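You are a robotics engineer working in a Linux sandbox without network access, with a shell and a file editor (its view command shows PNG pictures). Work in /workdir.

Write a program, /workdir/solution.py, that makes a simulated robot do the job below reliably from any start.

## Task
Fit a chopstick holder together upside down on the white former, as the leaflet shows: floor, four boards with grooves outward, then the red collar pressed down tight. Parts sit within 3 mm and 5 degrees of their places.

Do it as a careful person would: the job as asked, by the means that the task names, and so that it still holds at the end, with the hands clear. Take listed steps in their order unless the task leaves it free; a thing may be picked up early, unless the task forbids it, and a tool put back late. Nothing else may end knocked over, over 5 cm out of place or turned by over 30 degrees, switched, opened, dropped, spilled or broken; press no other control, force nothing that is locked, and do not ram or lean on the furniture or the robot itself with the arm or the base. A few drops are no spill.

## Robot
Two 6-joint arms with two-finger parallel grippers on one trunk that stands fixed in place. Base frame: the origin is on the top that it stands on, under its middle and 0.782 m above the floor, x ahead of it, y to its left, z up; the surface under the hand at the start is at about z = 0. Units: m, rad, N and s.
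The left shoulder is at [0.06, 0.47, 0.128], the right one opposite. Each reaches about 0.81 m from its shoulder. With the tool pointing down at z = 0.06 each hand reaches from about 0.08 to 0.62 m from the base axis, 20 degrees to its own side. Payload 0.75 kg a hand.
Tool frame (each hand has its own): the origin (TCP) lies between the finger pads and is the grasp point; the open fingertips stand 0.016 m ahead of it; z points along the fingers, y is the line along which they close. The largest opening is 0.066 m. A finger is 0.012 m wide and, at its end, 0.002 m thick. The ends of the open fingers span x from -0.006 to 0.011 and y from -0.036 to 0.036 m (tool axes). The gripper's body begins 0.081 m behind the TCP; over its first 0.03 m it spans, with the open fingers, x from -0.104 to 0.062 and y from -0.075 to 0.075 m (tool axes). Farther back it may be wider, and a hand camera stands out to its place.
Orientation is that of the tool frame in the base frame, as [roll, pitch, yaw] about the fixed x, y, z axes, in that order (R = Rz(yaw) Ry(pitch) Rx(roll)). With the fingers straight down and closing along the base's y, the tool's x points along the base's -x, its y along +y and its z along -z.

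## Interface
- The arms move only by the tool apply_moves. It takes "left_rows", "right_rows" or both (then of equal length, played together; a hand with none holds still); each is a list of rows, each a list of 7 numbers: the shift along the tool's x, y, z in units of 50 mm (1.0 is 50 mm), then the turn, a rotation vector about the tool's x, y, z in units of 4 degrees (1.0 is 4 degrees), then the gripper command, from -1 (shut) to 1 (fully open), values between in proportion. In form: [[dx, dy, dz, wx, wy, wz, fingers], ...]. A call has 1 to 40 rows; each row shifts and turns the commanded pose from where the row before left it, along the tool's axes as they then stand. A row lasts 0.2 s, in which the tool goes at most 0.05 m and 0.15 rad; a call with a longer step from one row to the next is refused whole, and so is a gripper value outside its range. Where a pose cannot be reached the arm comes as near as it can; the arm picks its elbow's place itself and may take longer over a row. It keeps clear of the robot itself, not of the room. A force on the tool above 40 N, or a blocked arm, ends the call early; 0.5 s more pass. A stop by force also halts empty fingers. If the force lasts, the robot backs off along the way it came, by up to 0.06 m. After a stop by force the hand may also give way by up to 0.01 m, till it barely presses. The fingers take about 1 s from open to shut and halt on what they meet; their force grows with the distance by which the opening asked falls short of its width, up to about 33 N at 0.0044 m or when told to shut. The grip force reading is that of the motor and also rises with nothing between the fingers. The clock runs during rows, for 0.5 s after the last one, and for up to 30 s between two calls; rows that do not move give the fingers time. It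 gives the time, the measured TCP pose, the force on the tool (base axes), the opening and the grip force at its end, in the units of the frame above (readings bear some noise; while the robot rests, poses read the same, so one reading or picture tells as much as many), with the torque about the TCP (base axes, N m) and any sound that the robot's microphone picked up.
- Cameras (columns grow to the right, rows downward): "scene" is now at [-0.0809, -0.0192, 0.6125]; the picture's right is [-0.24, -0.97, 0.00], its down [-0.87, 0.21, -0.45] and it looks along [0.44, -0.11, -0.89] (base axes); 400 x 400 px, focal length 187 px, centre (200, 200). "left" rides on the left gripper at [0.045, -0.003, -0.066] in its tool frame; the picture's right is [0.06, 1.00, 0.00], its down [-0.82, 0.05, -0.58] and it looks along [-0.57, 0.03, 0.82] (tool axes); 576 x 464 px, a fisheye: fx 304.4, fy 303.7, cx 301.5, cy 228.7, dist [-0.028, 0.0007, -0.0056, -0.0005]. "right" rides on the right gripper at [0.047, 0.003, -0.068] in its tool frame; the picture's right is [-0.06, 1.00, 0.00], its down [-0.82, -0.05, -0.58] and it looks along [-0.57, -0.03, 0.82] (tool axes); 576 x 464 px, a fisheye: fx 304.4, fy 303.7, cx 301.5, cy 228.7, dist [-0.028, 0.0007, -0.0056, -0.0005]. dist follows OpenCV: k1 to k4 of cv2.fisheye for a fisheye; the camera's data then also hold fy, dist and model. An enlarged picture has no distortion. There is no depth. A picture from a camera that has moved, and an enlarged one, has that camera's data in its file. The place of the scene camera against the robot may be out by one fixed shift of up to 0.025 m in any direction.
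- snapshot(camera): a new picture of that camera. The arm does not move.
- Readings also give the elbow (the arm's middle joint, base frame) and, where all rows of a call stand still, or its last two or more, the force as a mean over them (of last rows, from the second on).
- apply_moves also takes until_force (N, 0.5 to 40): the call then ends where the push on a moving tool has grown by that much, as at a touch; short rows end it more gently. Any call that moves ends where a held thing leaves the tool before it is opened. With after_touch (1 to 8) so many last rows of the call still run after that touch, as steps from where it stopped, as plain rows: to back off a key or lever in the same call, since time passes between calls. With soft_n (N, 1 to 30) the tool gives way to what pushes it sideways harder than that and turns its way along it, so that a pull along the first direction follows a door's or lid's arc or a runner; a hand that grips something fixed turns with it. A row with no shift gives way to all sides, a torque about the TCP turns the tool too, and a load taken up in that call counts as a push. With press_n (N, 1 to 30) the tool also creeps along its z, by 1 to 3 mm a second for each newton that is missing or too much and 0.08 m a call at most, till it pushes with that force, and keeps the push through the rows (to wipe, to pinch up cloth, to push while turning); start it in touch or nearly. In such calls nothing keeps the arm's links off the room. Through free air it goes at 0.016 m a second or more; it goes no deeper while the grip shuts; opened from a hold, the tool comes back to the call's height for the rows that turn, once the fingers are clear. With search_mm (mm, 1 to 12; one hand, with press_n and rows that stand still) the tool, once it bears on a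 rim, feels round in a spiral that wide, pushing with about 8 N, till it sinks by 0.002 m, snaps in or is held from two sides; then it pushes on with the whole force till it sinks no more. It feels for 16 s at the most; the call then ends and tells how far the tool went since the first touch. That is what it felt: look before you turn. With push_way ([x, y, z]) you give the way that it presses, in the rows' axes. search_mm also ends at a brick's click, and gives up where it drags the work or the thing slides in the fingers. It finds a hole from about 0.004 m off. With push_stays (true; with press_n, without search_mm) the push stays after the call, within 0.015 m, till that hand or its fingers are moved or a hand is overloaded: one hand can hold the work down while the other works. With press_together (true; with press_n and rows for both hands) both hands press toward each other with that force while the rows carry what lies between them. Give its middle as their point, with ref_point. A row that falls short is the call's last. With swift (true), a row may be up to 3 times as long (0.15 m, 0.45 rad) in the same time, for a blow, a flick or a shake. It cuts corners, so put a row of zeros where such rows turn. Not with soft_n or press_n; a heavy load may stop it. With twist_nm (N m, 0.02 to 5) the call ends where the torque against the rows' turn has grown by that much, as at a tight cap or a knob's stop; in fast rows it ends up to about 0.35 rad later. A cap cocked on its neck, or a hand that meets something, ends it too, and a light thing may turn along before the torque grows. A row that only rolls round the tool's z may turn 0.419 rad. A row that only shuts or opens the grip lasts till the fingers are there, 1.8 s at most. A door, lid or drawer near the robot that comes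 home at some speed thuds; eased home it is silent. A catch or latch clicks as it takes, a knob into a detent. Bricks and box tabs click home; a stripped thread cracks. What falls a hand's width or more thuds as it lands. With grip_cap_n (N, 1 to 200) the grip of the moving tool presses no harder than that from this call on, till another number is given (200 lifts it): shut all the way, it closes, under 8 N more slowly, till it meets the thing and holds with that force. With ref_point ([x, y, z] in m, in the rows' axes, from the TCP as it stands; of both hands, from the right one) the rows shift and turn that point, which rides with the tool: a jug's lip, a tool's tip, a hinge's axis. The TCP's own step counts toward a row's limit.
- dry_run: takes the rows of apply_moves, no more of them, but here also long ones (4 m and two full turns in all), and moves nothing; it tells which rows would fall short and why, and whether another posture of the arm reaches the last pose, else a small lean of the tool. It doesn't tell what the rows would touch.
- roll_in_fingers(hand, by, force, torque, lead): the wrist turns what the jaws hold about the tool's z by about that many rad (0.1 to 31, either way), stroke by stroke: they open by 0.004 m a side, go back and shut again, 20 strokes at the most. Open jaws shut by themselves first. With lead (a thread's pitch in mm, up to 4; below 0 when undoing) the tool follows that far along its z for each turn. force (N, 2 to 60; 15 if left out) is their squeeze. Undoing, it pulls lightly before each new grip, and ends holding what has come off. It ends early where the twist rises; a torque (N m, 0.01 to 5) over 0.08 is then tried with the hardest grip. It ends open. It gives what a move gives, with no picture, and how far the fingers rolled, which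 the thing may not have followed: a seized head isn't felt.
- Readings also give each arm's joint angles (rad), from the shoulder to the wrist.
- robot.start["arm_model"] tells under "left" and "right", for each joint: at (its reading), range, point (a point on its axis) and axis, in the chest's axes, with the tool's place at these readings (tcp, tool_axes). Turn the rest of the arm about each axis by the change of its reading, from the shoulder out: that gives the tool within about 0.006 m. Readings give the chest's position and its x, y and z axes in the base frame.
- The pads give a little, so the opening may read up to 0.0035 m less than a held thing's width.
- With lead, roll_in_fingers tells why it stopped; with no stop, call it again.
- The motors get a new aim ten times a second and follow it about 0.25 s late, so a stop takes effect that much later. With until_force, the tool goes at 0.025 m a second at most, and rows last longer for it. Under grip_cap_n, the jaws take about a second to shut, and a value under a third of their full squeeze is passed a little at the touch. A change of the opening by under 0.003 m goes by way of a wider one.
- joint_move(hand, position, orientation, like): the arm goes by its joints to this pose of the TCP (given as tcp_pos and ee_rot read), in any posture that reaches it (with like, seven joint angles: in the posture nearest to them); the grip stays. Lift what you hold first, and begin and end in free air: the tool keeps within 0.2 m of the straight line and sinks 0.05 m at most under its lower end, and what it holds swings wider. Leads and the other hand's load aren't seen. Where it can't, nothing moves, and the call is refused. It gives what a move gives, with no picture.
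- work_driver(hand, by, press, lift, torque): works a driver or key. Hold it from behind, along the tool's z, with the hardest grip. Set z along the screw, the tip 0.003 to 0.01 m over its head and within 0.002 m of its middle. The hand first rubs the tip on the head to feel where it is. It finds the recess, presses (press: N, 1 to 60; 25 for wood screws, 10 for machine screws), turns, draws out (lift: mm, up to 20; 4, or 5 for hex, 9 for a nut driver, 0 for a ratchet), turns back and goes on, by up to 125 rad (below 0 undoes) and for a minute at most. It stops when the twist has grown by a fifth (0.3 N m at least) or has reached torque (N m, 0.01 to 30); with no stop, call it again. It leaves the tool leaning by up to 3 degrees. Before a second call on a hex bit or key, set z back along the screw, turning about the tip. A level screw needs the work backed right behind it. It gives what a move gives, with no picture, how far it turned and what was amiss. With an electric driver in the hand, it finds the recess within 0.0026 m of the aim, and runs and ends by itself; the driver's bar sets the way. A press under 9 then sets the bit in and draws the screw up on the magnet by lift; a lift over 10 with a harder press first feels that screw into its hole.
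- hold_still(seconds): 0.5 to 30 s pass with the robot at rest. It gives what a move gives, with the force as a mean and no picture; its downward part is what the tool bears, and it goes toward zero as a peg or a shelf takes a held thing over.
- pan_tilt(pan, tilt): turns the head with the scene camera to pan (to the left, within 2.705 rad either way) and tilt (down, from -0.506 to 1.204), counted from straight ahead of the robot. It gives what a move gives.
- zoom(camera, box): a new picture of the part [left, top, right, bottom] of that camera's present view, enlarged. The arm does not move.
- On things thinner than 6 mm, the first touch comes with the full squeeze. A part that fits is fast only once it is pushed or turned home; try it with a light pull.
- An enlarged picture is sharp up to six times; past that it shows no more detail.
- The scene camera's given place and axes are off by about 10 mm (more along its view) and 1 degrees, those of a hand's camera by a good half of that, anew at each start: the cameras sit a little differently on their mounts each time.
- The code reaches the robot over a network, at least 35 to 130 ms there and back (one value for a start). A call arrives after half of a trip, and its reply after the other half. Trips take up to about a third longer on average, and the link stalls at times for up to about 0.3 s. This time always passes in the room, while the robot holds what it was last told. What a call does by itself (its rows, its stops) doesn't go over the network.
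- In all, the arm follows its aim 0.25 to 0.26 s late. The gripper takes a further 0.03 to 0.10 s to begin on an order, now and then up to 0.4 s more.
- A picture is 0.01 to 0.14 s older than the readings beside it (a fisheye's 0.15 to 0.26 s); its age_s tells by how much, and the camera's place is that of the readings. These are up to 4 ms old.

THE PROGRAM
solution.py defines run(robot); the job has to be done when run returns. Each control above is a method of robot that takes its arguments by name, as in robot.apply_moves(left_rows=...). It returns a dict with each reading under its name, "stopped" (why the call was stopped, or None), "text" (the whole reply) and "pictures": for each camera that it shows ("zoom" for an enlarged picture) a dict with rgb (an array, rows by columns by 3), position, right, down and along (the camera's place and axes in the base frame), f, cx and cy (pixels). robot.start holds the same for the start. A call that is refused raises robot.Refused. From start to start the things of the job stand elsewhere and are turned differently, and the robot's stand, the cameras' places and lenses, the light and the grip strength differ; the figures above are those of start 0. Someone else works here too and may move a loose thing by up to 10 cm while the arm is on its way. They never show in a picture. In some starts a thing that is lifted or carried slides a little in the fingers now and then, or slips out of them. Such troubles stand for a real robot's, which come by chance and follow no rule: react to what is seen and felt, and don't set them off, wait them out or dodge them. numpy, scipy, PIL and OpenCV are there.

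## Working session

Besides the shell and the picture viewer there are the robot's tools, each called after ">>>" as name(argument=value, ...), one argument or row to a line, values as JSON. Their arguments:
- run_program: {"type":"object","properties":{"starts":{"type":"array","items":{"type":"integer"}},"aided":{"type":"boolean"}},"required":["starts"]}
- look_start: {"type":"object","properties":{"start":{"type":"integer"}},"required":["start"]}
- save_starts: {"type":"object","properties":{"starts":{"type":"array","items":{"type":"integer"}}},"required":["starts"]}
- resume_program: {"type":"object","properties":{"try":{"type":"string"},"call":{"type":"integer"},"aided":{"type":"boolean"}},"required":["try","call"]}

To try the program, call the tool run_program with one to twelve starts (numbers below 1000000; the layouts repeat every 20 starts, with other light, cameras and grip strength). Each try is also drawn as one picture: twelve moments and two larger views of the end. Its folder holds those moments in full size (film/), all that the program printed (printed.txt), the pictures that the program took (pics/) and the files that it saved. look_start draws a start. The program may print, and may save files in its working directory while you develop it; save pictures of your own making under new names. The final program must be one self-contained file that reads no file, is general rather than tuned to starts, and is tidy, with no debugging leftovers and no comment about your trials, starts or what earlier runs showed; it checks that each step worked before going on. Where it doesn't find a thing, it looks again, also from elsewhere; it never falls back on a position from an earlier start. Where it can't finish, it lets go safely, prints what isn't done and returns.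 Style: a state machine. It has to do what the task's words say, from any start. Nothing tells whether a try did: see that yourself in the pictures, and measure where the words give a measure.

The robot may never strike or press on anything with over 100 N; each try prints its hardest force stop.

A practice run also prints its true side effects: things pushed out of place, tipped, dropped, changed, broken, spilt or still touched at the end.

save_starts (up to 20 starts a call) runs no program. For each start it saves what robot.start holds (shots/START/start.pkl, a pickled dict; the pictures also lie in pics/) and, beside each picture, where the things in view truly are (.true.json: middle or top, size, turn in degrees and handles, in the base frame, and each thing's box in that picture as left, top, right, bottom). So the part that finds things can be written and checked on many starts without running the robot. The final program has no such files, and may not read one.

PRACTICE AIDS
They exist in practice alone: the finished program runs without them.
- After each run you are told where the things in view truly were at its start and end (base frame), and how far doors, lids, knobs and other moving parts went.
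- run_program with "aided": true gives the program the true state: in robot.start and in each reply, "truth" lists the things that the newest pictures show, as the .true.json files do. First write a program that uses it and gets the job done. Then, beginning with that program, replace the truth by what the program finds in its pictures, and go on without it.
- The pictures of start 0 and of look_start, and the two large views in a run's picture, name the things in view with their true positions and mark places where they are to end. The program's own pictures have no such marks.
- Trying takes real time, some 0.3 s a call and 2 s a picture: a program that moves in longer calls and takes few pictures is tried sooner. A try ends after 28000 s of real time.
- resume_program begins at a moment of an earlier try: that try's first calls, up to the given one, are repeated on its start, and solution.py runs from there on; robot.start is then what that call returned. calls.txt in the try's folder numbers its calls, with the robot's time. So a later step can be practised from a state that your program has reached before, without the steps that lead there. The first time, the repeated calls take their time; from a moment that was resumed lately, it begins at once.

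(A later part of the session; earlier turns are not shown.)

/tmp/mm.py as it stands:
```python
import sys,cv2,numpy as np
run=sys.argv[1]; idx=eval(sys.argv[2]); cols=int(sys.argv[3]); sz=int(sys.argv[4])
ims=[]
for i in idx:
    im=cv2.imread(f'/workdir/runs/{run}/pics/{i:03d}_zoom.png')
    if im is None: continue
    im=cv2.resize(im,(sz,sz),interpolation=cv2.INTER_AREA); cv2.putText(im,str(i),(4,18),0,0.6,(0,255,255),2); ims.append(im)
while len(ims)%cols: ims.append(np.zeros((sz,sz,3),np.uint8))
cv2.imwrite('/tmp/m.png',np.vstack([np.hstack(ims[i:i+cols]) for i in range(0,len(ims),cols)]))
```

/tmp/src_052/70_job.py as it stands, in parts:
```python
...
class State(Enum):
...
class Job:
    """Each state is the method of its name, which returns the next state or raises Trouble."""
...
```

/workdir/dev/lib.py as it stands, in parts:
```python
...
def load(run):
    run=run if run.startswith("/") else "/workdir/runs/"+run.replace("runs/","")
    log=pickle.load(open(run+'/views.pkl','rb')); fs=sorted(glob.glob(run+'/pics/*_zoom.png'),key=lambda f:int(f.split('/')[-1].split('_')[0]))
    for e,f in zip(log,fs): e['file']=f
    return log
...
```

```bash
cd /workdir && sed -n 178,660p src/70_job.py
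```

```text
        if apply(inv(T), fit.view.pose[:3, 3])[0] < 0:
            toward, away = fit.view.find(kind.shape, away, spread(3, 2), others).pose, T
        return toward if fit.view.shows_lines(kind.shape, toward, others) else away

    def is_taken(self, shape, T):
        """Whether something known is in the way of a part with this pose."""
        middle = apply(T, shape.middle)
        return any(norm(apply(P, other.middle) - middle) < (8 if COLLAR in (shape, other) else 20) * MM
                   for other, P in self.obstacles() if other not in (FORMER, RACK, PEDESTAL))

    def is_scenery(self, shape, T):
        """Whether something was dropped, but the head sees this place as it was at first."""
        points = apply(T, shape.middle + 0.8 * (shape.points[::5] - shape.middle))
        unchanged = np.zeros(len(points), bool)
        for first, last in zip(self.first_views, self.last_views):
            change = np.abs(np.log(first.colours(points) / last.colours(points))).max(1)
            unchanged |= first.free(first.project(points)) & (change < 0.08)
        for other, P in self.obstacles():
            unchanged &= ~other.hides(apply(inv(P), points), (inv(P) @ self.last_views[0].pose)[:3, 3])
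        return self.dropped and unchanged.mean() > 0.8

    def note(self, kind, fit):
        """Keep a fit as a loose part if its colours suit and no other kind of board suits the picture better."""
        rival = {NARROW: WIDE, WIDE: NARROW}.get(kind.shape)
        if self.is_taken(kind.shape, fit.pose) or not self.looks_like(kind, fit):
            return False
        if rival and fit.view.find(rival, fit.pose, spread(5, 3), self.obstacles()).support > fit.support:
            return False
        T = self.right_way_round(kind, fit, self.obstacles())
        odd = tilt_of(T) > 8 * DEG or abs(T[2, 3] - kind.rest[2, 3]) > 10 * MM
        self.loose.append(Loose(kind, T, odd))
        if not odd and apart(T, self.former) > 0.08:
            self.stands = [(stand, P) for stand, P in self.stands if apart(P, T) > 0.02] + kind.stands_at(T)
        return True

    def search_trays(self, kind, view):
        """Note the parts of this kind that the head's picture shows resting in the usual way."""
        shape = kind.shape
        sigma = spread([5, 5, 2], [4, 4, 7] if kind is COLLAR_KIND else [1, 1, 7])
        yaws = np.arange(0, 360 / kind.symmetry, 9 if kind is COLLAR_KIND else 15) * DEG
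        guesses = view.scan(shape, kind.rest, yaws, 10)
        if kind.is_board:
            guesses += [T @ turn("z", np.pi) for T in guesses]
        guesses += [T for stand, T in self.stands if stand in kind.stands]
        fits = [view.find(shape, T, sigma, kind.stands_at(T)) for T in guesses if not self.is_taken(shape, T)]
        for fit in sorted(fits, key=lambda fit: -fit.support):
            if (fit.support > 0.62 and not self.is_taken(shape, fit.pose) and self.looks_like(kind, fit)
                    and not any(apart(fit.pose, T) < 0.02 for T in self.doubted)):
                close = self.rig.look("scene", apply(fit.pose, shape.points), 0.03)
                fit = close.find(shape, fit.pose, spread(2, 2), self.obstacles() + kind.stands_at(fit.pose))
                if fit.support > (0.76 if kind.is_board else 0.66):
                    self.note(kind, fit)

    def likely_fits(self, kind, views):
        """Where these pictures may show such a part, in any posture, likeliest first."""
        shape, rated = kind.shape, []
        guesses = [(worth, T, view) for view in views for worth, T in view.sweep(shape)]
        for worth, T, view in sorted(guesses, key=lambda guess: -guess[0])[:50]:
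            fit = view.find(shape, T, spread(6, 9), self.obstacles())
            if (fit.shown > 0.3 and fit.support > 0.6 and self.looks_like(kind, fit)
                    and not self.is_taken(shape, fit.pose) and not self.is_scenery(shape, fit.pose)):
                rated.append((worth * fit.support ** 2, fit))
        return [fit for _, fit in sorted(rated, key=lambda entry: -entry[0])]

    def confirm(self, kind, fits):
        """Note the part if a second picture, from another side, agrees with the first on one of these fits."""
        shape, first, others = kind.shape, fits[0].view, self.obstacles()
        spot, face = apply(fits[0].pose, shape.middle), fits[0].pose[:3, shape.thin_axis]
        toward_first = (first.pose[:3, 3] - spot) / norm(first.pose[:3, 3] - spot)
        ways = sorted((way for way in VIEWING_WAYS if way @ toward_first < np.cos(17 * DEG)),
                      key=lambda way: -abs(way @ face))
        for view in islice(filter(None, (self.close_view(spot, way) for way in ways)), 2):
            seconds = [view.find(shape, fit.pose, spread(9, 8), others) for fit in fits[:8]]
            for fit in sorted(seconds, key=lambda fit: -fit.support):
                again = first.find(shape, fit.pose, spread(2.5, 1), others)
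                rests = (-6 * MM < apply(fit.pose, shape.points)[:, 2].min() < 30 * MM
                         or abs(shape.gap(fit.pose, self.assembly())) < 4 * MM)
                agree = again.support > max(0.6, 1.54 - fit.support) and min(fit.shown, again.shown) > 0.25
                if fit.support > 0.72 and rests and agree and self.note(kind, fit):
                    return True
        return False

    def search_bench(self, kind):
        """Look for a part in any posture: where the head sees new edges, then from above all over."""
        for view, first in zip(self.last_views, self.first_views):
            if self.dropped:
                view.ignore_edges_of(first)
        for views in chain([self.last_views], ([view] for view in self.views_from_above())):
            fits = self.likely_fits(kind, views)
            for _ in views:
                middles = [apply(fit.pose, kind.shape.middle) for fit in fits]
                near = [fit for fit, middle in zip(fits, middles) if norm(middle - middles[0]) < 0.05]
                if near and self.confirm(kind, near):
                    return
                fits = [fit for fit in fits if fit not in near]

    def sight(self, arm, shape, T, sigma, others):
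        fit = self.hand_view(arm, apply(T, shape.points)).find(shape, T, sigma, others)
        if fit.support < 0.62:
            raise Trouble("the part is not where it was")
        return fit

    def measure_load(self, arm, view=None):
        """See how the part sits in the fingers now."""
        load = arm.load
        view = view or self.hand_view(arm, apply(arm.load_pose, load.shape.points))
        tool, pinch = self.rig.tool_in(view), apply(inv(load.in_hand), FINGERTIP)
        fits = [view.find(load.shape, tool @ load.in_hand, sigma, self.assembly(), pinch)
                for sigma in (spread(1, 1.5), spread([4, 1, 4], [3, 7, 3]))]
        fit = fits[1] if fits[1].support > fits[0].support + 0.03 else fits[0]
        if fit.support < 0.7:
            fit = best([fit] + [view.find(load.shape, shift(z=-slide * MM) @ tool @ load.in_hand,
                                          spread([6, 1.5, 6], [5, 12, 5]), self.assembly(), pinch)
                                for slide in (0, 12, 24, 36)])
        if fit.support < 0.55:
            raise Trouble("the part is not where it was in the fingers")
        load.in_hand = inv(tool) @ fit.pose

    def locate(self, arm):
        """The former as this hand sees it now; the load is measured in the same picture."""
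        points = np.r_[apply(arm.load_pose, arm.load.shape.points),
                       apply(self.former, np.r_[square(47, 22), square(25, 114)])]
        view = self.hand_view(arm, points, 0.05)
        self.measure_load(arm, view)
        fit = view.find(FORMER, self.former, spread(1.5, [0.3, 0.3, 0.6]),
                        self.assembly()[1:] + [(arm.load.shape, arm.load_pose)])
        if not fit.information.any():
            return self.former_seen
        if fit.support < 0.5:
            raise Trouble("the former is not where it was")
        self.former_seen = fit.pose
        return fit.pose

    # ------------------------------------------------------------ gripping and setting down

    def has_room(self, arm, opening, tools, others, gap):
        """Whether the hand reaches these poses and keeps clear of the bench and the others there."""
        return (arm.reaches(*tools) and apply(tools[0], np.concatenate(HAND.pieces[2:]))[:, 2].min() > 0.02
                and all(hand_shape(opening).gap(tool, others + self.rig.body) > gap for tool in tools))

    def stage_for(self, kind, held, hold, others):
        """A pose of the board in which both hands have room to come to these grips, or None."""
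        giver, taker = self.rig.arms[held.hand], self.rig.arms[hold.hand]
        for stage in HAND_OVER_STAGES:
            T = stage @ turn("z", np.pi * (hold if hold.hand == "left" else held).behind)
            giving, taking = T @ held.tool, T @ hold.tool
            coming = shift(z=0.04) @ taking if hold.can_place else taking @ shift(z=-0.11)
            if (giver.reaches(giving) and self.has_room(taker, hold.opening, [taking, coming], others, 5 * MM)
                    and self.has_room(giver, held.opening, [giving, shift(z=0.04) @ giving], others, 5 * MM)
                    and kind.shape.gap(T, others) > 15 * MM):
                return T
        return None

    def exchange(self, kind, held, others, passes=3):
        """The first of the fewest hand-overs that end in a grip for placing, as (pose, hold), or None."""
        for more, hold in product(range(passes), holds_beside(kind, held)):
            if self.exchange(kind, hold, others, more) if more else hold.can_place:
                stage = self.stage_for(kind, held, hold, others)
                if stage is not None:
                    return stage, hold
        return None

    def can_take(self, part, hold, T, gap):
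        """Whether an arm can get this grip on the part, with this gap to everything else, and go on from it."""
        kind, others, tool = part.kind, self.obstacles(part), T @ hold.tool
        lowest = apply(T, np.concatenate(kind.shape.pieces))[:, 2].min()
        if part.odd and apply(tool, finger_shape(0).pieces[0])[:, 2].min() < lowest - 2 * MM:
            return False
        return (tool[2, 2] < -0.35 and abs(tool[2, 1]) < 0.6
                and self.has_room(self.rig.arms[hold.hand], hold.opening,
                                  [shift(z=z) @ tool for z in (0, 0.015, 0.03, 0.05)], others, gap)
                and (hold.can_place or self.exchange(kind, hold, others)))

    def failures(self, part, hold, T):
        """How much speaks against a grip: the failures of the same one, and those of any like it."""
        tool, patience = T @ hold.tool, 1 if part.odd else 2
        similar = sum(apart(tool, tried) < 0.03 and abs(tool[:3, 1] @ tried[:3, 1]) > 0.9 for tried in self.failed)
        return sum(alike(tool, tried) for tried in self.failed) // patience, similar // patience

    def way_to_take(self, parts):
        """The best grip that can be had on one of these parts, as (part, hold, pose), or None."""
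        def rank(way):
            part, hold, T, gap = way
            twist = abs(wrap(yaw_of(T) + 110 * DEG))
            return self.failures(part, hold, T), -gap, kind.holds.index(hold), T[0, 3], twist

        kind = parts[0].kind
        ways = [(part, hold, part.pose @ turn("z", 2 * np.pi * k / kind.symmetry), gap * MM)
                for part, hold, k, gap in product(parts, kind.holds, range(kind.symmetry), (-0.5, -4))]
        return next((way[:3] for way in sorted(ways, key=rank) if self.can_take(*way)), None)

    def ways_to_push(self, part):
        """The pushes that an arm has room for, as (merit, push, arm, first and last pose)."""
        shape, others = part.kind.shape, self.obstacles(part)
        points = apply(part.pose, shape.points)
        for push, arm in product(part.kind.pushes, self.arms):
            way, spot = part.pose[:3, :3] @ push.way * (1, 1, 0), apply(part.pose, push.spot)
            if norm(way) < 0.8:
                continue
            way /= norm(way)
            after = shift(*way * (push.length + 0.01)) @ part.pose
            astray = max(0, norm(apply(inv(self.former) @ after, shape.middle)) - 0.15)
            undoes = any(push.way @ earlier.way < 0 for earlier in self.pushed)
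            merit = (push.merit + min(shape.gap(after, others), 0.03) - 0.1 * (spot[2] + astray)
                     - 0.002 * self.pushed.count(push) - 0.02 * undoes)
            spot[2] += 0.15 * np.ptp(points[:, 2]) * abs(push.way[shape.thin_axis]) - 1 * MM
            back = ((points[points[:, 2] > spot[2] - 3 * MM] - spot) @ way).min()
            for lean, yaw in product((0, 25, -25), np.arctan2(way[1], way[0]) + np.arange(4) * np.pi / 2):
                tools = [shift(*spot + way * (back + s)) @ turn("z", yaw) @ fingers_at((0, 0, 0), lean)
                         for s in (-0.015, push.length)]
                if self.has_room(arm, 0, tools, others, 1 * MM):
                    yield merit, push, arm, *tools
                    break

    @staticmethod
    def stand_off(part, hold):
        """The shift from the grip to where the fingertips are just clear of the part."""
        tool = part.pose @ hold.tool
        depth = apply(part.pose, part.kind.shape.points)[:, 2].max() - apply(tool, FINGERTIP)[2]
        if part.odd:
            return shift(*-tool[:3, 2] * (np.clip(depth, 0, 0.015) + 0.008))
        return shift(z=np.clip(depth, 0, 0.05) + 0.008)

    def way_out(self, arm, part, hold):
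        """Where the hand comes from: above or, to get in under the other hand, along its own length."""
        return -(part.pose @ hold.tool)[:3, 2] if part.odd and self.other(arm).load else UP

    def hover(self, arm, part, hold, others):
        """Go near the grip and look at the part from there; false if it is the other way round."""
        near, way = self.stand_off(part, hold) @ part.pose @ hold.tool, self.way_out(arm, part, hold)
        arm.fingers = hold.opening
        if way is UP:
            arm.travel(shift(*way * 0.037) @ near)
        else:
            arm.travel(shift(*way * 0.09) @ near)
            arm.move(shift(*way * 0.025) @ near, step=10 * MM)
        fit = self.sight(arm, part.kind.shape, part.pose, spread(7, 6 if part.odd else [2.5, 2.5, 4]), others)
        part.pose = self.right_way_round(part.kind, fit, others)
        return alike(part.pose, fit.pose)

    def take(self, arm, part, hold, others):
        """Come down on the part by sight and grip it."""
        shape, T = part.kind.shape, part.pose
        stand_off, way = self.stand_off(part, hold), self.way_out(arm, part, hold)
        for _ in range(3):
            goal = stand_off @ T @ hold.tool
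            arm.move(shift(*way * max(0, (arm.pose - goal)[:3, 3] @ way)) @ goal, goal, step=12 * MM)
            arm.settle(goal)
            T = self.sight(arm, shape, T, spread(2, 1.5), others).pose
            if arm.off(stand_off @ T @ hold.tool, [FINGERTIP]) < 2 * MM:
                break
        for allowed in (3.5, 8 if part.odd else 3.5):
            arm.move(T @ hold.tool, step=(3 if part.odd else 6) * MM)
            arm.settle(T @ hold.tool, tries=4)
            T = self.sight(arm, shape, T, spread(2, 1.5), others).pose
            if apart(arm.pose, T @ hold.tool) < allowed * MM:
                break
        else:
            raise Trouble("the fingers did not get round the part")
        in_hand = inv(arm.pose) @ T
        arm.grip(0)
        if not -4.5 * MM < arm.opening - hold.width < 2.5 * MM:
            arm.grip(min(arm.opening + 6 * MM, WIDEST))
            arm.move(stand_off @ T @ hold.tool, step=6 * MM)
            raise Trouble("the fingers did not shut on the part")
        arm.load = Load(shape, hold, in_hand, T)

    @staticmethod
    def let_go(arm):
        arm.grip(arm.load.hold.opening)
        arm.load = None
        arm.rise(0.03, 8 * MM)

    def withdraw(self, arm):
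        """Open the hand and take it away from a board that the other one holds."""
        arm.load = None
        arm.grip(WIDEST)
        arm.move(arm.pose @ shift(z=-0.05), step=10 * MM)
        arm.move(shift(y=0.08 if arm is self.left else -0.08, z=0.04) @ arm.pose)
        self.park(arm)

    def transport(self, arm, T):
        """Carry an upright load straight to a pose where the way is free, else over the top."""
        load, goal, others = arm.load, arm.holding(T), self.obstacles()
        way = arm.line(arm.pose, goal, 0.02)
        if tilt_of(arm.load_pose) < 20 * DEG and all(
                min(HAND.gap(P, others), load.shape.gap(P @ load.in_hand, others)) > 10 * MM for P in way):
            arm.take_aim()
            arm.move(*way)
        else:
            arm.travel(goal)

    def align(self, arm, place, points):
        """Bring the load to a place in the former's frame by sight; returns the former as last seen."""
        former = self.locate(arm)
        for allowed in (0.9, 1.1, 1.4, 1.8, 2.2):
            arm.bring(former @ place, points)
            former = self.locate(arm)
            if arm.off(arm.holding(former @ place), apply(arm.load.in_hand, points)) < allowed * MM:
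                return former
        raise Trouble("the part would not line up with its place")

    def set_upright(self, arm, place):
        """Stand the board on the former's plate and let go once it is seen to be down and plumb."""
        miss = np.ones(6)
        for slack in (1, 1, 1.3, 1.6, 2):
            if miss[2] > 3 * MM:
                former = self.align(arm, place @ shift(0.5 * MM, 0, 0.014), BOARD_ENDS)
            else:
                arm.bring(former @ place @ shift(z=0.004), BOARD_ENDS)
            arm.carry(former @ place @ shift(-0.3 * MM, 0, -1.5 * MM), step=2 * MM)
            former = self.locate(arm)
            miss = to_twist(inv(former @ place) @ arm.load_pose)
            if (np.abs(miss) < slack * spread([2, 1.2, 1.5], [1, 0.9, 2])).all():
                seen = inv(former) @ arm.load_pose
                self.let_go(arm)
                return seen
        raise Trouble("the board would not stand")

    def next_for_load(self, arm):
        if not arm.load.hold.can_place:
            return State.HAND_OVER
        return {FLOOR: State.PLACE_FLOOR, COLLAR: State.PLACE_COLLAR}.get(arm.load.shape, State.PLACE_BOARD)

    # ------------------------------------------------------------ the states

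    def calibrate(self):
        rig, calibration = self.rig, self.rig.calibration
        fit = self.find_former()
        if not self.calibrated:
            calibration.set_former(self.former)
            rig.learn("former", fit)
        for arm in (arm for arm in (self.right, self.left) if arm not in self.calibrated):
            self.park(self.other(arm))
            count = 0
            for distance, yaw, lean, side in CALIBRATION_VIEWS[arm.name]:
                goal = arm.raised(shift(*apply(self.former, (0, 0, 0.08))) @ turn("z", yaw * DEG)
                                  @ turn("x", side * DEG) @ turn("y", -lean * DEG) @ DOWN
                                  @ shift(0.04, 0, -distance))
                if not arm.reaches(goal):
                    continue
                arm.travel(goal)
                fingers = finger_shape(arm.opening)
                view = rig.look(arm.name, np.r_[apply(self.former, FORMER.points),
                                                apply(goal, fingers.points)], 0.12)
                if count < 2:
                    fit = view.find(fingers, rig.tool_in(view), spread(7, 1))
                    if fit.support > 0.75:
                        rig.learn("fingers", fit)
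                rig.mask_fingers(view)
                guesses = view.scan(FORMER, np.eye(4), yaw_of(self.former) + np.arange(-12, 13, 6) * DEG, 2)
                fit = best(view.find(FORMER, T, spread(7, [3, 3, 4])) for T in guesses + [self.former])
                if fit.support > 0.75:
                    rig.learn("former", fit)
                    self.former, count = calibration.former, count + 1
            if count < 2:
                raise Trouble(f"the {arm.name} hand's camera does not see the former")
            self.calibrated.add(arm)
        return State.SURVEY

    def survey(self):
        """Find the loose parts; if one that is needed next is missing, look for it from near by."""
        needed = [step.kind for step in self.steps if step.seen is None]
        self.park(*self.arms)
        self.last_views = [self.rig.look("scene", spot, 0.31) for spot in BENCH_SPOTS]
        self.first_views = self.first_views or self.last_views
        self.loose = []
        for kind, view in product(dict.fromkeys(needed), self.last_views):
            if len(self.found(kind)) < needed.count(kind):
                self.search_trays(kind, view)
        if len(self.found(needed[0])) < needed.count(needed[0]):
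            self.search_bench(needed[0])
        if not self.found(needed[0]):
            self.doubted, self.dropped = [], False
            raise Trouble(f"the {self.step.name} is not to be seen", weight=5)
        return State.PICK

    def pick(self):
        parts = self.found(self.step.kind)
        if not parts:
            return State.SURVEY
        parts = [part for part in parts if part.odd] or parts
        way = self.way_to_take(parts)
        hopeless = way and parts[0].odd and len(self.failed + self.pushed) > 1 and any(self.failures(*way))
        if not way or hopeless and any(self.ways_to_push(parts[0])):
            return State.PUSH_FREE
        part, hold, T = way
        arm, others = self.rig.arms[hold.hand], self.obstacles(part)
        self.failed.append(T @ hold.tool)
        self.park(self.other(arm))
        part.pose, self.lost_at = T, T[:2, 3]
        self.doubted.append(T)
        as_expected = self.hover(arm, part, hold, others)
        self.doubted = []
        if not as_expected:
            return State.PICK
        self.take(arm, part, hold, others)
        self.loose.remove(part)
        self.failed, self.pushed, self.retries = [], [], 0
        arm.rise(0.045, 8 * MM)
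        self.measure_load(arm)
        return self.next_for_load(arm)

    def push_free(self):
        """Tip or slide a part that no hand can grip toward open space, with shut fingertips."""
        ways = list(self.ways_to_push(max(self.found(self.step.kind), key=lambda part: part.odd)))
        if not ways:
            raise Trouble(f"no hand can get at the {self.step.name}", weight=4)
        _, push, arm, begin, end = max(ways, key=lambda way: way[0])
        self.failed = []
        self.pushed.append(push)
        self.park(self.other(arm))
        arm.grip(0.5 * MM)
        arm.travel(shift(z=0.025) @ begin)
        arm.settle(shift(z=0.025) @ begin)
        arm.move(begin, end, step=4 * MM)
        raise Trouble(f"the {self.step.name} could not be gripped and was pushed aside")

    def hand_over(self):
        """Pass a board that cannot be placed as it is held to the other hand."""
        giver, taker = self.arms if self.left.load else self.arms[::-1]
        kind = self.step.kind
        for _ in range(3):
            held = replace(giver.load.hold, tool=inv(giver.load.in_hand))
            stage, hold = self.exchange(kind, held, self.obstacles()) or (None, None)
            if not hold and held.can_place:
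                return State.PLACE_BOARD
            if not hold:
                self.put_down(giver)
                raise Trouble("there is no room to pass the board on")
            if alike(giver.load_pose, stage) and tilt_of(inv(stage) @ giver.load_pose) < 3 * DEG:
                break
            self.transport(giver, stage)
            self.measure_load(giver)
        part = Loose(kind, giver.load_pose, not hold.can_place)
        others = [(finger_shape(giver.opening), giver.pose)]
        if not self.hover(taker, part, hold, others):
            raise Trouble("the board's grooves are on its other side")
        self.take(taker, part, hold, others)
        self.withdraw(giver)
        self.measure_load(taker)
        if taker is self.left and self.retries:
            self.retries = 0
            return State.REVIEW
        return self.next_for_load(taker)

    def place_floor(self):
        arm, step = self.right, self.step
        arm.travel(arm.holding(self.former @ shift(z=0.03) @ step.seat))
        former = self.align(arm, shift(z=0.009) @ step.seat, [(0, 0, 0)])
        fingertips = apply(inv(arm.load.in_hand), finger_shape(0).pieces[0])[:, 2].min()
        arm.carry(former @ shift(z=max(0, 0.5 * MM - fingertips)) @ step.seat, step=3 * MM)
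        seen = inv(self.locate(arm)) @ arm.load_pose
        if norm(seen[:2, 3]) > 1.8 * MM:
            raise Trouble("the floor's hole is not over the pin")
        self.let_go(arm)
        step.seen = step.seat
        return State.REVIEW

    def place_board(self):
        """Carry the board round the former to its side and stand it in the slot."""
        arm, step = self.right, self.step
        held = inv(self.former) @ arm.load_pose
        begin, end = ((np.arctan2(T[1, 3], T[0, 3]) - np.pi / 4) % (2 * np.pi) + np.pi / 4
                      for T in (held, step.seat))
        begin = np.clip(begin, 80 * DEG, 380 * DEG)
        orbit = [self.former @ beside_former(azimuth, 0.095, 0.05) @ turn("y", -14 * DEG)
                 for azimuth in np.linspace(begin, end, int(abs(begin - end) / 0.22) + 2)]
        place = beside_former(end, 32.7 * MM) @ turn("y", -0.6 * DEG)
        entry = shift(*orbit[0][:3, 3]) @ turn("z", yaw_of(arm.load_pose))
        if norm(held[:2, 3]) > 0.08:
            self.transport(arm, entry)
        arm.carry(entry, *orbit)
        self.measure_load(arm)
        arm.carry(self.former @ place @ shift(0.012, 0, 0.024), step=10 * MM)
        step.seen = self.set_upright(arm, place)
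        for board in self.boards:
            board.pushes = 0
        return State.REVIEW

    def place_collar(self):
        """Slide the collar down over the boards; its dipped side first draws in any that stand off."""
        arm, step = self.right, self.collar
```

```bash
cd /workdir && python3 - <<'E'
import glob,json
fs=sorted(glob.glob('/workdir/runs/052_start820/pics/*_zoom.json'),key=lambda f:int(f.split('/')[-1].split('_')[0]))
print(' '.join(f.split('/')[-1].split('_')[0].lstrip('0')+('S' if json.load(open(f))['position'][2]>.55 else '') for f in fs))
E
ls dev; grep -n "^FLOOR_KIND" -B2 -A8 src/*.py | cut -d- -f3- ; grep -n "def floor_\|^FLOOR\b\|^FLOOR =" -A12 src/[0-6]*.py | head -40
```

```text
6S 7S 10 14 18 23 26 30 38 41 45 50 55S 56S 57S 58S 59S 60S 61S 62S 63S 65S 66S 67S 68S 69S 70S 71S 72S 73S 74S 79 82 84 88 93 102 104 111 115 120 124 127 132 134 139 146 148 155 166 173 175 178 181 185 188 192 199 208 211 214 219 223 231 235 238 241 246 255 258 262 265 267 276 279 282 287 291 311S 312S 315 319S 320S 321S 322S 323S 324S 325S 326S 327S 328S 329S 330S 331S 334 339 342 345 348 351 354 357 366 369 372 376 380 389 392 395 399 405 414 419 421 431 438 440 444 452 458 469 474 477 481 484 488 491 494 497 501 509 512 516 521 523 531 534 537 542 546 554 557 560 564 568 577 580 583 586 589 607S 608S 611 614S 615S 616S 617S 618S 619S 620S 623 626 629 632 635 638 641 644 653 658 660 668 673 675 681 694 699 704 706 709 712 715 718 721 730 735 737 741 748 751 757 767 778 788 801 804 810 816S 817S 820 823S 824S 825S 826S 829 836 842 845 849 854 860 862 864 866 873 876 879 882 887S 890S 892S 894S 896S 898S 900S 902S 906 909 912 915
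again.py
base0.py
blindhead.py
case.py
casts.py
close.py
conf.py
endgauge.py
exp_cal.py
exp_leaf.py
exp_press.py
exp_sync.py
exp_under.py
extremes.py
feas.py
fit_fing.py
fit_former.py
fit_kin.py
fit_parts.py
gauge.py
geo.py
ghost.py
hooks.py
inject.py
job_draft.py
kin.py
lib.py
margins.py
mkres.py
mkres2.py
moved.py
nofloor.py
odd.py
odd2.py
odd3.py
pale.py
plan.py
prints.py
reach.py
redring.py
refit.py
show.py
t777.py
trays.py
why.py
why2.py


src/60_parts.py:132:FLOOR_KIND = Kind(FLOOR, 4, shift(z=PEDESTAL_TOP), [PEDESTAL], circle(15, 4), [
    Hold("right", fingers_at((x, 0, 5 * np.sin(lean * DEG) - depth), lean), 48 * MM)
    for x, depth in ((0, 4), (0, 1.2), (14, 1.2)) for lean in (20, 35, 8, 48)])
COLLAR_KIND = Kind(COLLAR, 2, shift(z=TRAY_TOP), [], square(39, 18), [
    Hold("right", fingers_at((x, 0, 3), lean), 21.6 * MM) for x, lean in ((61, 0), (60, 20), (64, -15))])
NARROW_KIND = board_kind(NARROW)
WIDE_KIND = board_kind(WIDE)

BOARD_ENDS = np.array([[0, 0, 0], [0, 0, 0.1]])
src/40_shapes.py:54:def floor_shape():
src/40_shapes.py-55-    bottom, top = square(23.9, 0), square(23.9, 4)
src/40_shapes.py-56-    return Shape(ring(top) + ring(bottom) + ring(circle(4.1, 4)), pieces=[np.r_[bottom, top]])
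src/40_shapes.py-57-
src/40_shapes.py-58-
src/40_shapes.py-59-def board_shape(half):
src/40_shapes.py-60-    """A side board standing on its wide end: z up, grooves toward +x; half is that end's, in mm."""
src/40_shapes.py-61-    def width(z):
src/40_shapes.py-62-        return half - TAPER * z
src/40_shapes.py-63-
src/40_shapes.py-64-    def face(side, outline):
src/40_shapes.py-65-        return np.c_[np.full(len(outline), side * BOARD_THICKNESS / 2), np.array(outline) * MM]
src/40_shapes.py-66-
--
src/40_shapes.py:116:FLOOR = floor_shape()
src/40_shapes.py-117-NARROW = board_shape(29.5)
src/40_shapes.py-118-WIDE = board_shape(35.0)
src/40_shapes.py-119-COLLAR = collar_shape()
src/40_shapes.py-120-RACK = solid([block((-11, 11), (-42, 42), (-2, 18))])
src/40_shapes.py-121-PEDESTAL = solid([block((-12, 12), (-12, 12), (-17, -1.5))])
src/40_shapes.py-122-TRUNK = solid([block((-20, 20), (-20, 20), (0, 600))])
src/40_shapes.py-123-ARM_BASE = solid([np.r_[circle(80, 0), circle(80, 170)]])
src/40_shapes.py-124-HAND = hand_shape(WIDEST)
```

```bash
cd /workdir && python3 /tmp/mm.py 052_start820 "[166,173,175,178,181,185,188,192,199,208,211,214,219,223,231,235,238,241,246,255,258,262,265,267,276,279,282,287,291,311]" 6 250
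```

```text
(no output)
```

View /tmp/m.png

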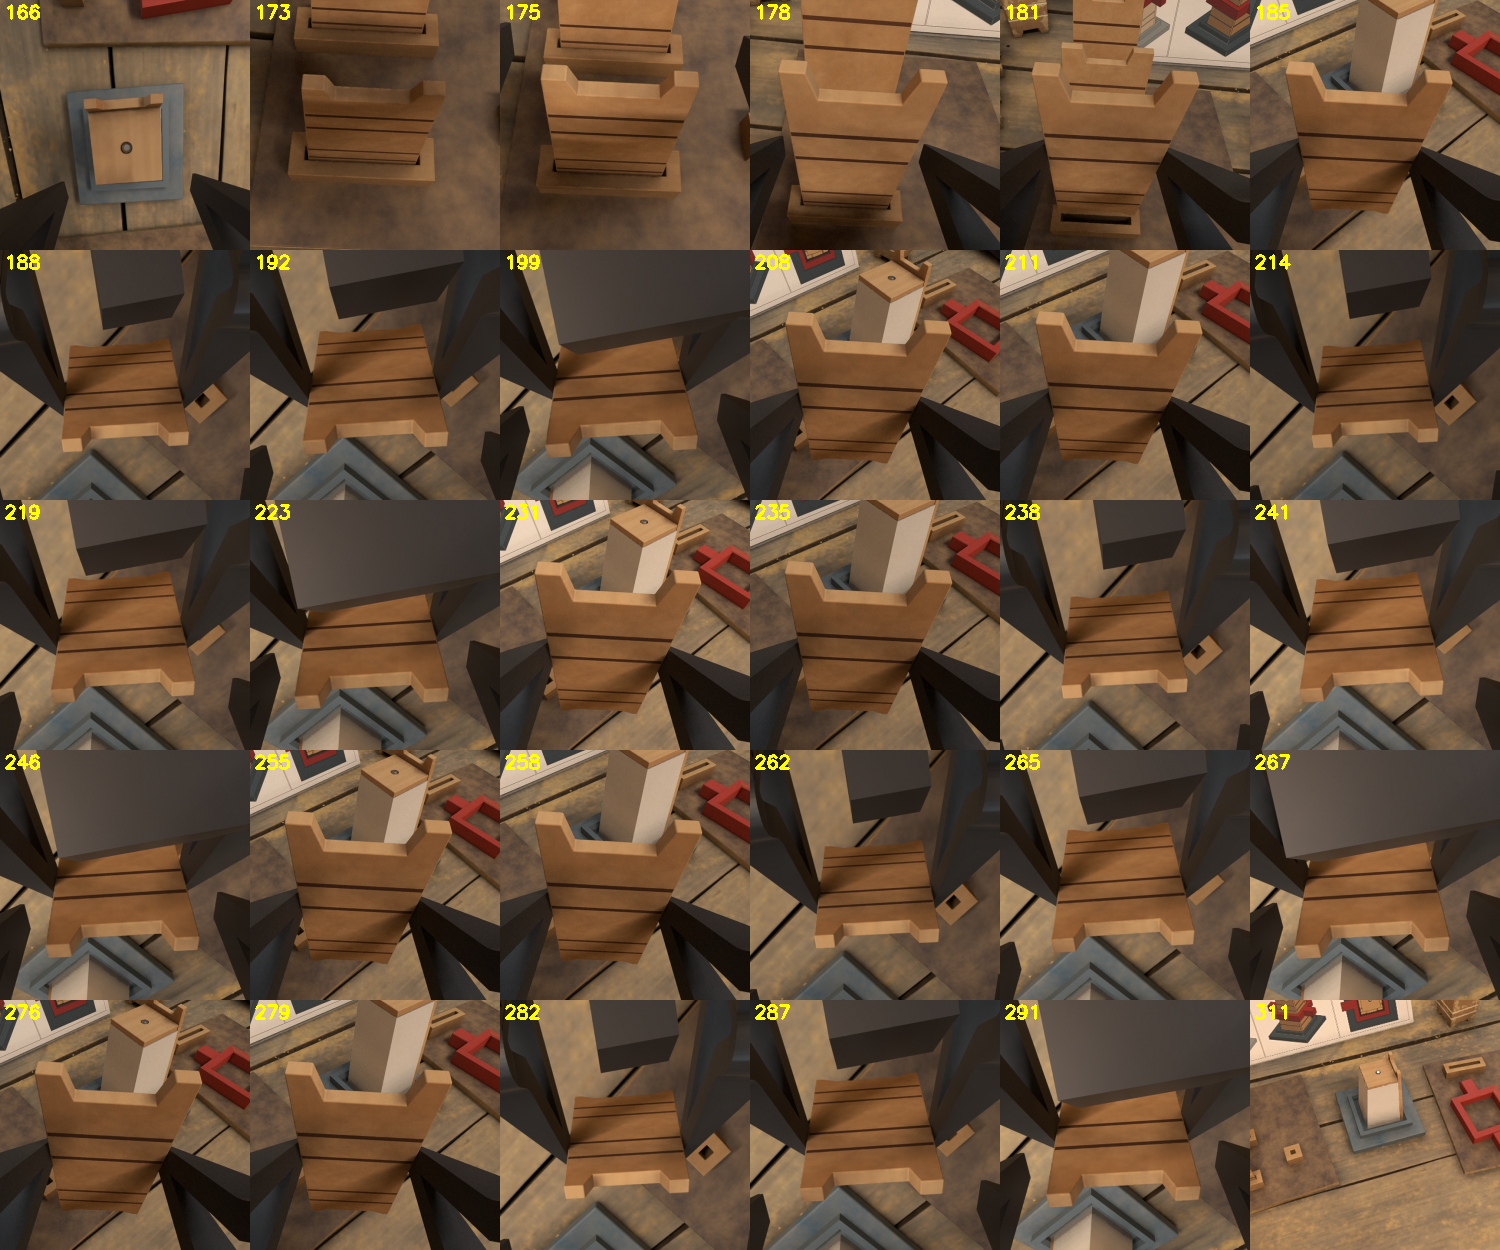

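```bash
cd /workdir && cat > dev/cap.py <<'E'

MOST_STATES=12
MOST_TROUBLES=1
_sv=Job.survey
def _sv2(self):
    if self.dropped: return State.FINISH
    return _sv(self)
Job.survey=_sv2
E
bash tools/build.sh dev/cap.py dev/hooks.py; sed -n 88,115p src/40_shapes.py; grep -n "    def visible" -A135 src/*.py | cut -d- -f3- | sed -n 1,135p
```

```text
2036 solution.py
        pieces.append(np.r_[top, bottom])
    return Shape(edges, pieces=pieces)


def finger_shape(opening):
    """Both fingers in the tool frame, with the outline that their own camera sees."""
    edges, pieces = [], []
    for side in (1, -1):
        corners = np.array([[8.4, 0.07, 16], [-1.6, 0.07, 16], [-14.0, 3.44, -19], [8.4, 1.58, 16],
                            [14.2, 15.1, -14], [-1.6, 1.6, 16], [-24, 6, -47], [-24, 25, -47],
                            [21, 4, -47], [21, 30, -47]]) * MM
        corners[:, 1] = side * (corners[:, 1] + opening / 2)
        edges += [corners[[0, 1]], corners[[1, 2]], corners[[3, 4]]]
        pieces.append(corners)
    return Shape(edges, pieces=pieces, spacing=0.7 * MM)


@cache
def hand_shape(opening):
    """The whole gripper in the tool frame: fingers, their roots, rail, camera blocks and wrist."""
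    half = opening / 2 / MM
    pieces = [block((-24, 21), (side * (half + 4), side * (half + 36)), (-81, -47)) for side in (1, -1)]
    pieces += [block((-34, 34), (-104, 104), (-115, -78)), block((-106, -60), (-26, 26), (-128, -80)),
               block((30, 63), (-20, 20), (-112, -73)), block((-45, 45), (-45, 45), (-230, -115))]
    return solid(finger_shape(opening).pieces + pieces)


FORMER = former_shape()
src/30_vision.py:161:    def visible(self, shape, T, others, most, anywhere=False):
        """Indices of about evenly spaced sample points that the camera can see."""
        eye = inv(T)[:3, 3]
        u, _, length = self.normals(T, shape.points, shape.ways)
        index = np.flatnonzero(self.free(u) | anywhere)
        index = index[~shape.hides(shape.points[index], eye)]
        for other, other_pose in others:
            M = inv(other_pose) @ self.pose @ T
            index = index[~other.hides(apply(M, shape.points[index]), apply(M, eye), 0.0)]
        run = np.cumsum(length[index])
        if len(index) == 0:
            return index
        marks = np.linspace(0, run[-1], int(min(most, run[-1] / 4)) + 2)[1:-1]
        return index[np.unique(np.searchsorted(run, marks))]

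    def search(self, shape, T, sigma, pivot, others):
        """Random search, coarse to fine, for the poses whose edges lie best on the picture's."""
        index = self.visible(shape, T, others, 130)
        if len(index) < 12:
            return []
        rng = np.random.default_rng(0)
        T = T @ shift(*pivot)
        points, ways = shape.points[index] - pivot, shape.ways[index]
        J = self.jacobian(T, points, self.normals(T, points, ways)[1]) * sigma
        gain, axes = np.linalg.eigh(J.T @ J / len(J))
        gain = np.maximum(gain, 0)
        both = np.r_[points, points + ways].T.astype(np.float32)

        def score(x, reach):
            R = T[:3, :3] @ Rotation.from_rotvec(x[:, 3:] * sigma[3:]).as_matrix()
            c = (R.reshape(-1, 3).astype(np.float32) @ both).reshape(len(x), 3, -1)
            c += apply(T, x[:, :3] * sigma[:3])[:, :, None].astype(np.float32)
            p = c[:, :2] * (np.float32(self.f / 2) / np.maximum(c[:, 2:], np.float32(1e-3)))
            u, along = p[..., :len(points)], p[..., len(points):] - p[..., :len(points)]
            k = np.rint(np.arctan2(along[:, 0], -along[:, 1]) * (self.BINS / np.pi)).astype(np.int32)
            maps = self.edge_maps(reach)
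            col = np.clip(u[:, 0] + np.float32(self.centre[0] / 2 + 0.5), 0, maps.shape[2] - 1)
            row = np.clip(u[:, 1] + np.float32(self.centre[1] / 2 + 0.5), 0, maps.shape[1] - 1)
            hits = maps[k % self.BINS, row.astype(np.int32), col.astype(np.int32)]
            return hits.mean(1) - 0.003 * (x ** 2).sum(1)

        reaches = [r for r in (24, 16, 10) if r < 0.6 * np.sqrt(gain.sum())] + [6, 6, 4, 3, 2]
        count = int(np.clip(40 * np.prod(np.sqrt(1 + 6 * gain / reaches[0] ** 2)), 600, 8000))
        x = rng.normal(size=(count, 6))
        x[0] = 0
        merit = score(x, reaches[0])
        for reach, keep in zip(reaches, np.geomspace(60, 6, len(reaches)).astype(int)):
            x = x[np.argsort(-merit)[:keep]]
            for size in (0.3, 0.15):
                steps = rng.normal(size=(keep, 24, 6)) / np.sqrt(4 + gain / (size * reach) ** 2) @ axes.T
                steps[:, 0] = 0
                tried = x[:, None] + steps
                merits = score(tried.reshape(-1, 6), reach).reshape(keep, -1)
                x, merit = tried[np.arange(keep), merits.argmax(1)], merits.max(1)
        return [T @ from_twist(v * sigma) @ shift(*-pivot) for v in x[np.argsort(-merit)[:3]]]

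    def edge_offsets(self, u, normals, dark, reach):
        """The distance from each pixel, across its edge, to the likeliest edge, and its contrast."""
        k = np.arange(-reach - 4, reach + 5, dtype=np.float32)
        along = np.c_[normals[:, 1], -normals[:, 0]]
        profile = 0
        for side in (-3, -1.5, 0, 1.5, 3):
            grid = ((u + side * along)[:, None] + normals[:, None] * k[:, None]).astype(np.float32)
            profile = profile + cv2.remap(self.smooth, grid, None, cv2.INTER_LINEAR,
                                          borderMode=cv2.BORDER_REPLICATE) / 5
        grey = profile.mean(2)
        step = norm(profile[:, 4:-2] - profile[:, 2:-4], axis=2)
        dip = np.maximum((grey[:, 6:] + grey[:, :-6]) / 2 - grey[:, 3:-3], 0)
        g = np.where(dark[:, None], 1.5 * dip, step)
        a, b, c = g[:, :-2], g[:, 1:-1], g[:, 2:]
        contrast = b / (grey[:, 4:-4] + 30)
        liking = contrast / (contrast + 0.06) * np.exp(-0.5 * (k[4:-4] / reach / 0.7) ** 2)
        liking = liking * ((b >= a) & (b >= c))
        best = np.arange(len(u)), liking.argmax(1)
        a, b, c = a[best], b[best], c[best]
        offsets = k[4:-4][best[1]] + np.clip((a - c) / np.minimum(2 * (a - 2 * b + c), -1e-6), -1, 1)
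        return offsets, contrast[best] * (liking[best] > 0)

    def refine(self, shape, T, expected, sigma, pivot, others):
        """Robust least squares on sub-pixel edges."""
        to_pivot = np.eye(6)
        to_pivot[:3, 3:] = np.cross(pivot, np.eye(3))
        prior = to_pivot / sigma[:, None]
        for reach, scale in ((5, 2.0), (4, 1.4), (3, 1.0), (3, 0.8), (3, 0.8)):
            index = self.visible(shape, T, others, 400)
            if len(index) < 12:
                return Fit(self, T, 0.0, np.zeros((6, 6)), 0.0)
            points = shape.points[index]
            u, normals, _ = self.normals(T, points, shape.ways[index])
            offsets, contrast = self.edge_offsets(u, normals, shape.dark[index], reach)
            trust = np.clip(contrast / 0.025 - 0.4, 0, 1)
            J = self.jacobian(T, points, normals)
            away = to_twist(shift(*-pivot) @ inv(expected) @ T @ shift(*pivot)) / sigma
            step = np.zeros(6)
            for _ in range(4):
                weight = trust / (1 + ((offsets - J @ step) / scale) ** 2) ** 2
                information = J.T @ (J * weight[:, None]) / 2
                step = np.linalg.solve(information + prior.T @ prior,
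                                       J.T @ (weight * offsets) / 2 - prior.T @ away)
            T = T @ from_twist(step)
        support = np.mean(trust * np.exp(-0.5 * (offsets - J @ step) ** 2))
        area = cv2.contourArea(cv2.convexHull(u.astype(np.float32))) * (apply(T, shape.middle)[2] / self.f) ** 2
        return Fit(self, T, support, information, area / shape.area)

    def find(self, shape, expected, sigma, others=(), pivot=None):
        """Fit the shape near its expected pose; others are (shape, pose) that may cover it."""
        pivot = shape.middle if pivot is None else np.array(pivot, float)
        expected = inv(self.pose) @ expected
        starts = self.search(shape, expected, sigma, pivot, others) + [expected]
        return best(self.refine(shape, T, expected, sigma, pivot, others) for T in starts)

    def shows_lines(self, shape, T, others=()):
        """Whether the shape's dark lines are where this pose has them."""
        T = inv(self.pose) @ T
        index = self.visible(shape, T, others, 400)
        index = index[shape.dark[index]]
        if len(index) == 0:
            return False
        u, normals, _ = self.normals(T, shape.points[index], shape.ways[index])
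        offsets, contrast = self.edge_offsets(u, normals, shape.dark[index], 3)
        return np.mean((contrast > 0.08) & (np.abs(offsets) < 2)) > 0.5

    def scan(self, shape, resting, yaws, count=4, step=5 * MM):
        """Likely poses of a shape that rests anywhere in the picture, at any of these yaws."""
        found = []
        tile = self.size[0] / 3
        for corner in np.ndindex(3, 3):
            level = apply(resting, shape.middle)
            middle = self.on_level((np.array(corner) + 0.5) * tile, level[2])[0]
            pitch = step * self.f / norm(middle - self.pose[:3, 3])
            if pitch < 1.5:
                continue
            grid = np.mgrid[0:tile:pitch, 0:tile:pitch].reshape(2, -1).T + np.array(corner) * tile
            spots = self.on_level(grid, level[2])
            moves = ((spots - middle) @ self.pose[:3, :3]).astype(np.float32)
```

>>> run_program(
  starts=[828,820],
  aided=true,
)

```text
start 828: the program ran to its end; ended at 297 s after 198 calls; force stops 0; side effects: none; picture: runs/053_start828/film.png
truly, at the start (base frame, m): narrow side board middle [0.18, 0.173, 0.068], turned -91.0 degrees; narrow side board middle [0.38, -0.293, 0.068], turned -93.0 degrees; wide side board middle [0.34, 0.171, 0.068], turned -91.0 degrees; wide side board middle [0.26, 0.172, 0.068], turned -91.0 degrees; floor piece middle [0.204, 0.078, 0.028], turned -91.0 degrees; clamping collar middle [0.172, -0.305, 0.018], turned 143.0 degrees; gluing former middle [0.275, -0.1, 0.06], turned -90.0 degrees; holder leaflet middle [0.546, -0.041, 0.133], turned -93.0 degrees; rough wooden holder middle [0.32, 0.34, 0.032], turned -162.0 degrees; rough wooden holder middle [0.235, 0.32, 0.032], turned -160.0 degrees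; rough wooden holder middle [0.405, 0.365, 0.032], turned -157.0 degrees; parts board middle [0.255, 0.127, 0.014], turned -91.0 degrees; rough wooden holder middle [0.53, 0.3, 0.059], turned -62.0 degrees; rough wooden holder middle [0.3, 0.49, 0.032], turned -110.0 degrees; rough wooden holder middle [0.475, -0.331, 0.059], turned -82.0 degrees; parts board middle [0.294, -0.324, 0.014], turned -93.0 degrees
truly, at the end (base frame, m): narrow side board middle [0.275, -0.157, 0.073], turned 0.0 degrees; narrow side board middle [0.275, -0.13, 0.073], turned 0.0 degrees; wide side board middle [0.339, 0.171, 0.068], turned -90.0 degrees; wide side board middle [0.259, 0.172, 0.068], turned -90.0 degrees; floor piece middle [0.275, -0.1, 0.116], turned -90.0 degrees; clamping collar middle [0.172, -0.305, 0.018], turned 143.0 degrees; grinder switch middle [0.398, -0.546, 0.068], slid to -0.0 (shut 0.0, open 0.012); rough wooden holder middle [0.32, 0.34, 0.032], turned -162.0 degrees; angle grinder middle [0.364, -0.537, 0.034], turned -4.0 degrees; speed dial middle [0.289, -0.568, 0.025], turned to 90.0 degrees (shut 0.0, open 180.0); rough wooden holder middle [0.235, 0.32, 0.032], turned -160.0 degrees; rough wooden holder middle [0.3, 0.49, 0.032], turned -110.0 degrees; rough wooden holder middle [0.405, 0.365, 0.032], turned -157.0 degrees; sanding pad middle [0.485, -0.483, 0.049], turned to -0.0 degrees (shut 0.0, open 360.0); mounted sanding disc middle [0.485, -0.472, 0.05], turned -4.0 degrees; parts board middle [0.294, -0.324, 0.014], turned -93.0 degrees
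truly, parts that move: grinder switch slides from 0 (shut) to 12 (open) mm: -0 at the start, -0 to -0 on the way, -0 at the end; sanding pad turns from 0 (shut) to 360 (open) degrees: -0 at the start, -0 to -0 on the way, -0 at the end; speed dial turns from 0 (shut) to 180 (open) degrees: 90 at the start, 90 to 90 on the way, 90 at the end

start 820: the program ran to its end; ended at 279 s after 191 calls; force stops 0; side effects: none; picture: runs/053_start820/film.png
truly, at the start (base frame, m): narrow side board middle [0.251, 0.103, 0.068], turned -87.0 degrees; narrow side board middle [0.369, -0.331, 0.068], turned -94.0 degrees; wide side board middle [0.411, 0.112, 0.068], turned -87.0 degrees; wide side board middle [0.331, 0.108, 0.068], turned -87.0 degrees; floor piece middle [0.282, 0.01, 0.028], turned -87.0 degrees; clamping collar middle [0.262, -0.324, 0.018], turned 4.0 degrees; gluing former middle [0.325, -0.15, 0.06], turned -90.0 degrees; parts board middle [0.329, 0.062, 0.014], turned -87.0 degrees; rough wooden holder middle [0.285, 0.27, 0.032], turned -160.0 degrees; rough wooden holder middle [0.37, 0.29, 0.032], turned -162.0 degrees; rough wooden holder middle [0.455, 0.315, 0.032], turned -157.0 degrees; holder leaflet middle [0.614, -0.074, 0.133], turned -87.0 degrees; rough wooden holder middle [0.58, 0.25, 0.059], turned -62.0 degrees; parts board middle [0.283, -0.361, 0.014], turned -94.0 degrees; rough wooden holder middle [0.35, 0.44, 0.032], turned -110.0 degrees; rough wooden holder middle [0.525, -0.381, 0.059], turned -82.0 degrees
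truly, at the end (base frame, m): narrow side board middle [0.325, -0.208, 0.073], turned 0.0 degrees; narrow side board middle [0.326, -0.18, 0.073], turned 0.0 degrees; wide side board middle [0.411, 0.112, 0.068], turned -87.0 degrees; wide side board middle [0.331, 0.108, 0.068], turned -87.0 degrees; floor piece middle [0.325, -0.15, 0.116], turned -90.0 degrees; clamping collar middle [0.262, -0.324, 0.018], turned 4.0 degrees; rough wooden holder middle [0.35, 0.44, 0.032], turned -110.0 degrees; grinder switch middle [0.448, -0.596, 0.068], slid to -0.0 (shut 0.0, open 0.012); rough wooden holder middle [0.285, 0.27, 0.032], turned -160.0 degrees; speed dial middle [0.339, -0.618, 0.025], turned to 90.0 degrees (shut 0.0, open 180.0); rough wooden holder middle [0.37, 0.29, 0.032], turned -162.0 degrees; angle grinder middle [0.414, -0.587, 0.034], turned -4.0 degrees; hand brush middle [0.32, 0.63, 0.039], turned -82.0 degrees; parts board middle [0.283, -0.361, 0.014], turned -94.0 degrees; rough wooden holder middle [0.455, 0.315, 0.032], turned -157.0 degrees; mounted sanding disc middle [0.535, -0.522, 0.05], turned -4.0 degrees
truly, parts that move: grinder switch slides from 0 (shut) to 12 (open) mm: -0 at the start, -0 to -0 on the way, -0 at the end; sanding pad turns from 0 (shut) to 360 (open) degrees: -0 at the start, -0 to -0 on the way, -0 at the end; speed dial turns from 0 (shut) to 180 (open) degrees: 90 at the start, 90 to 90 on the way, 90 at the end
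```

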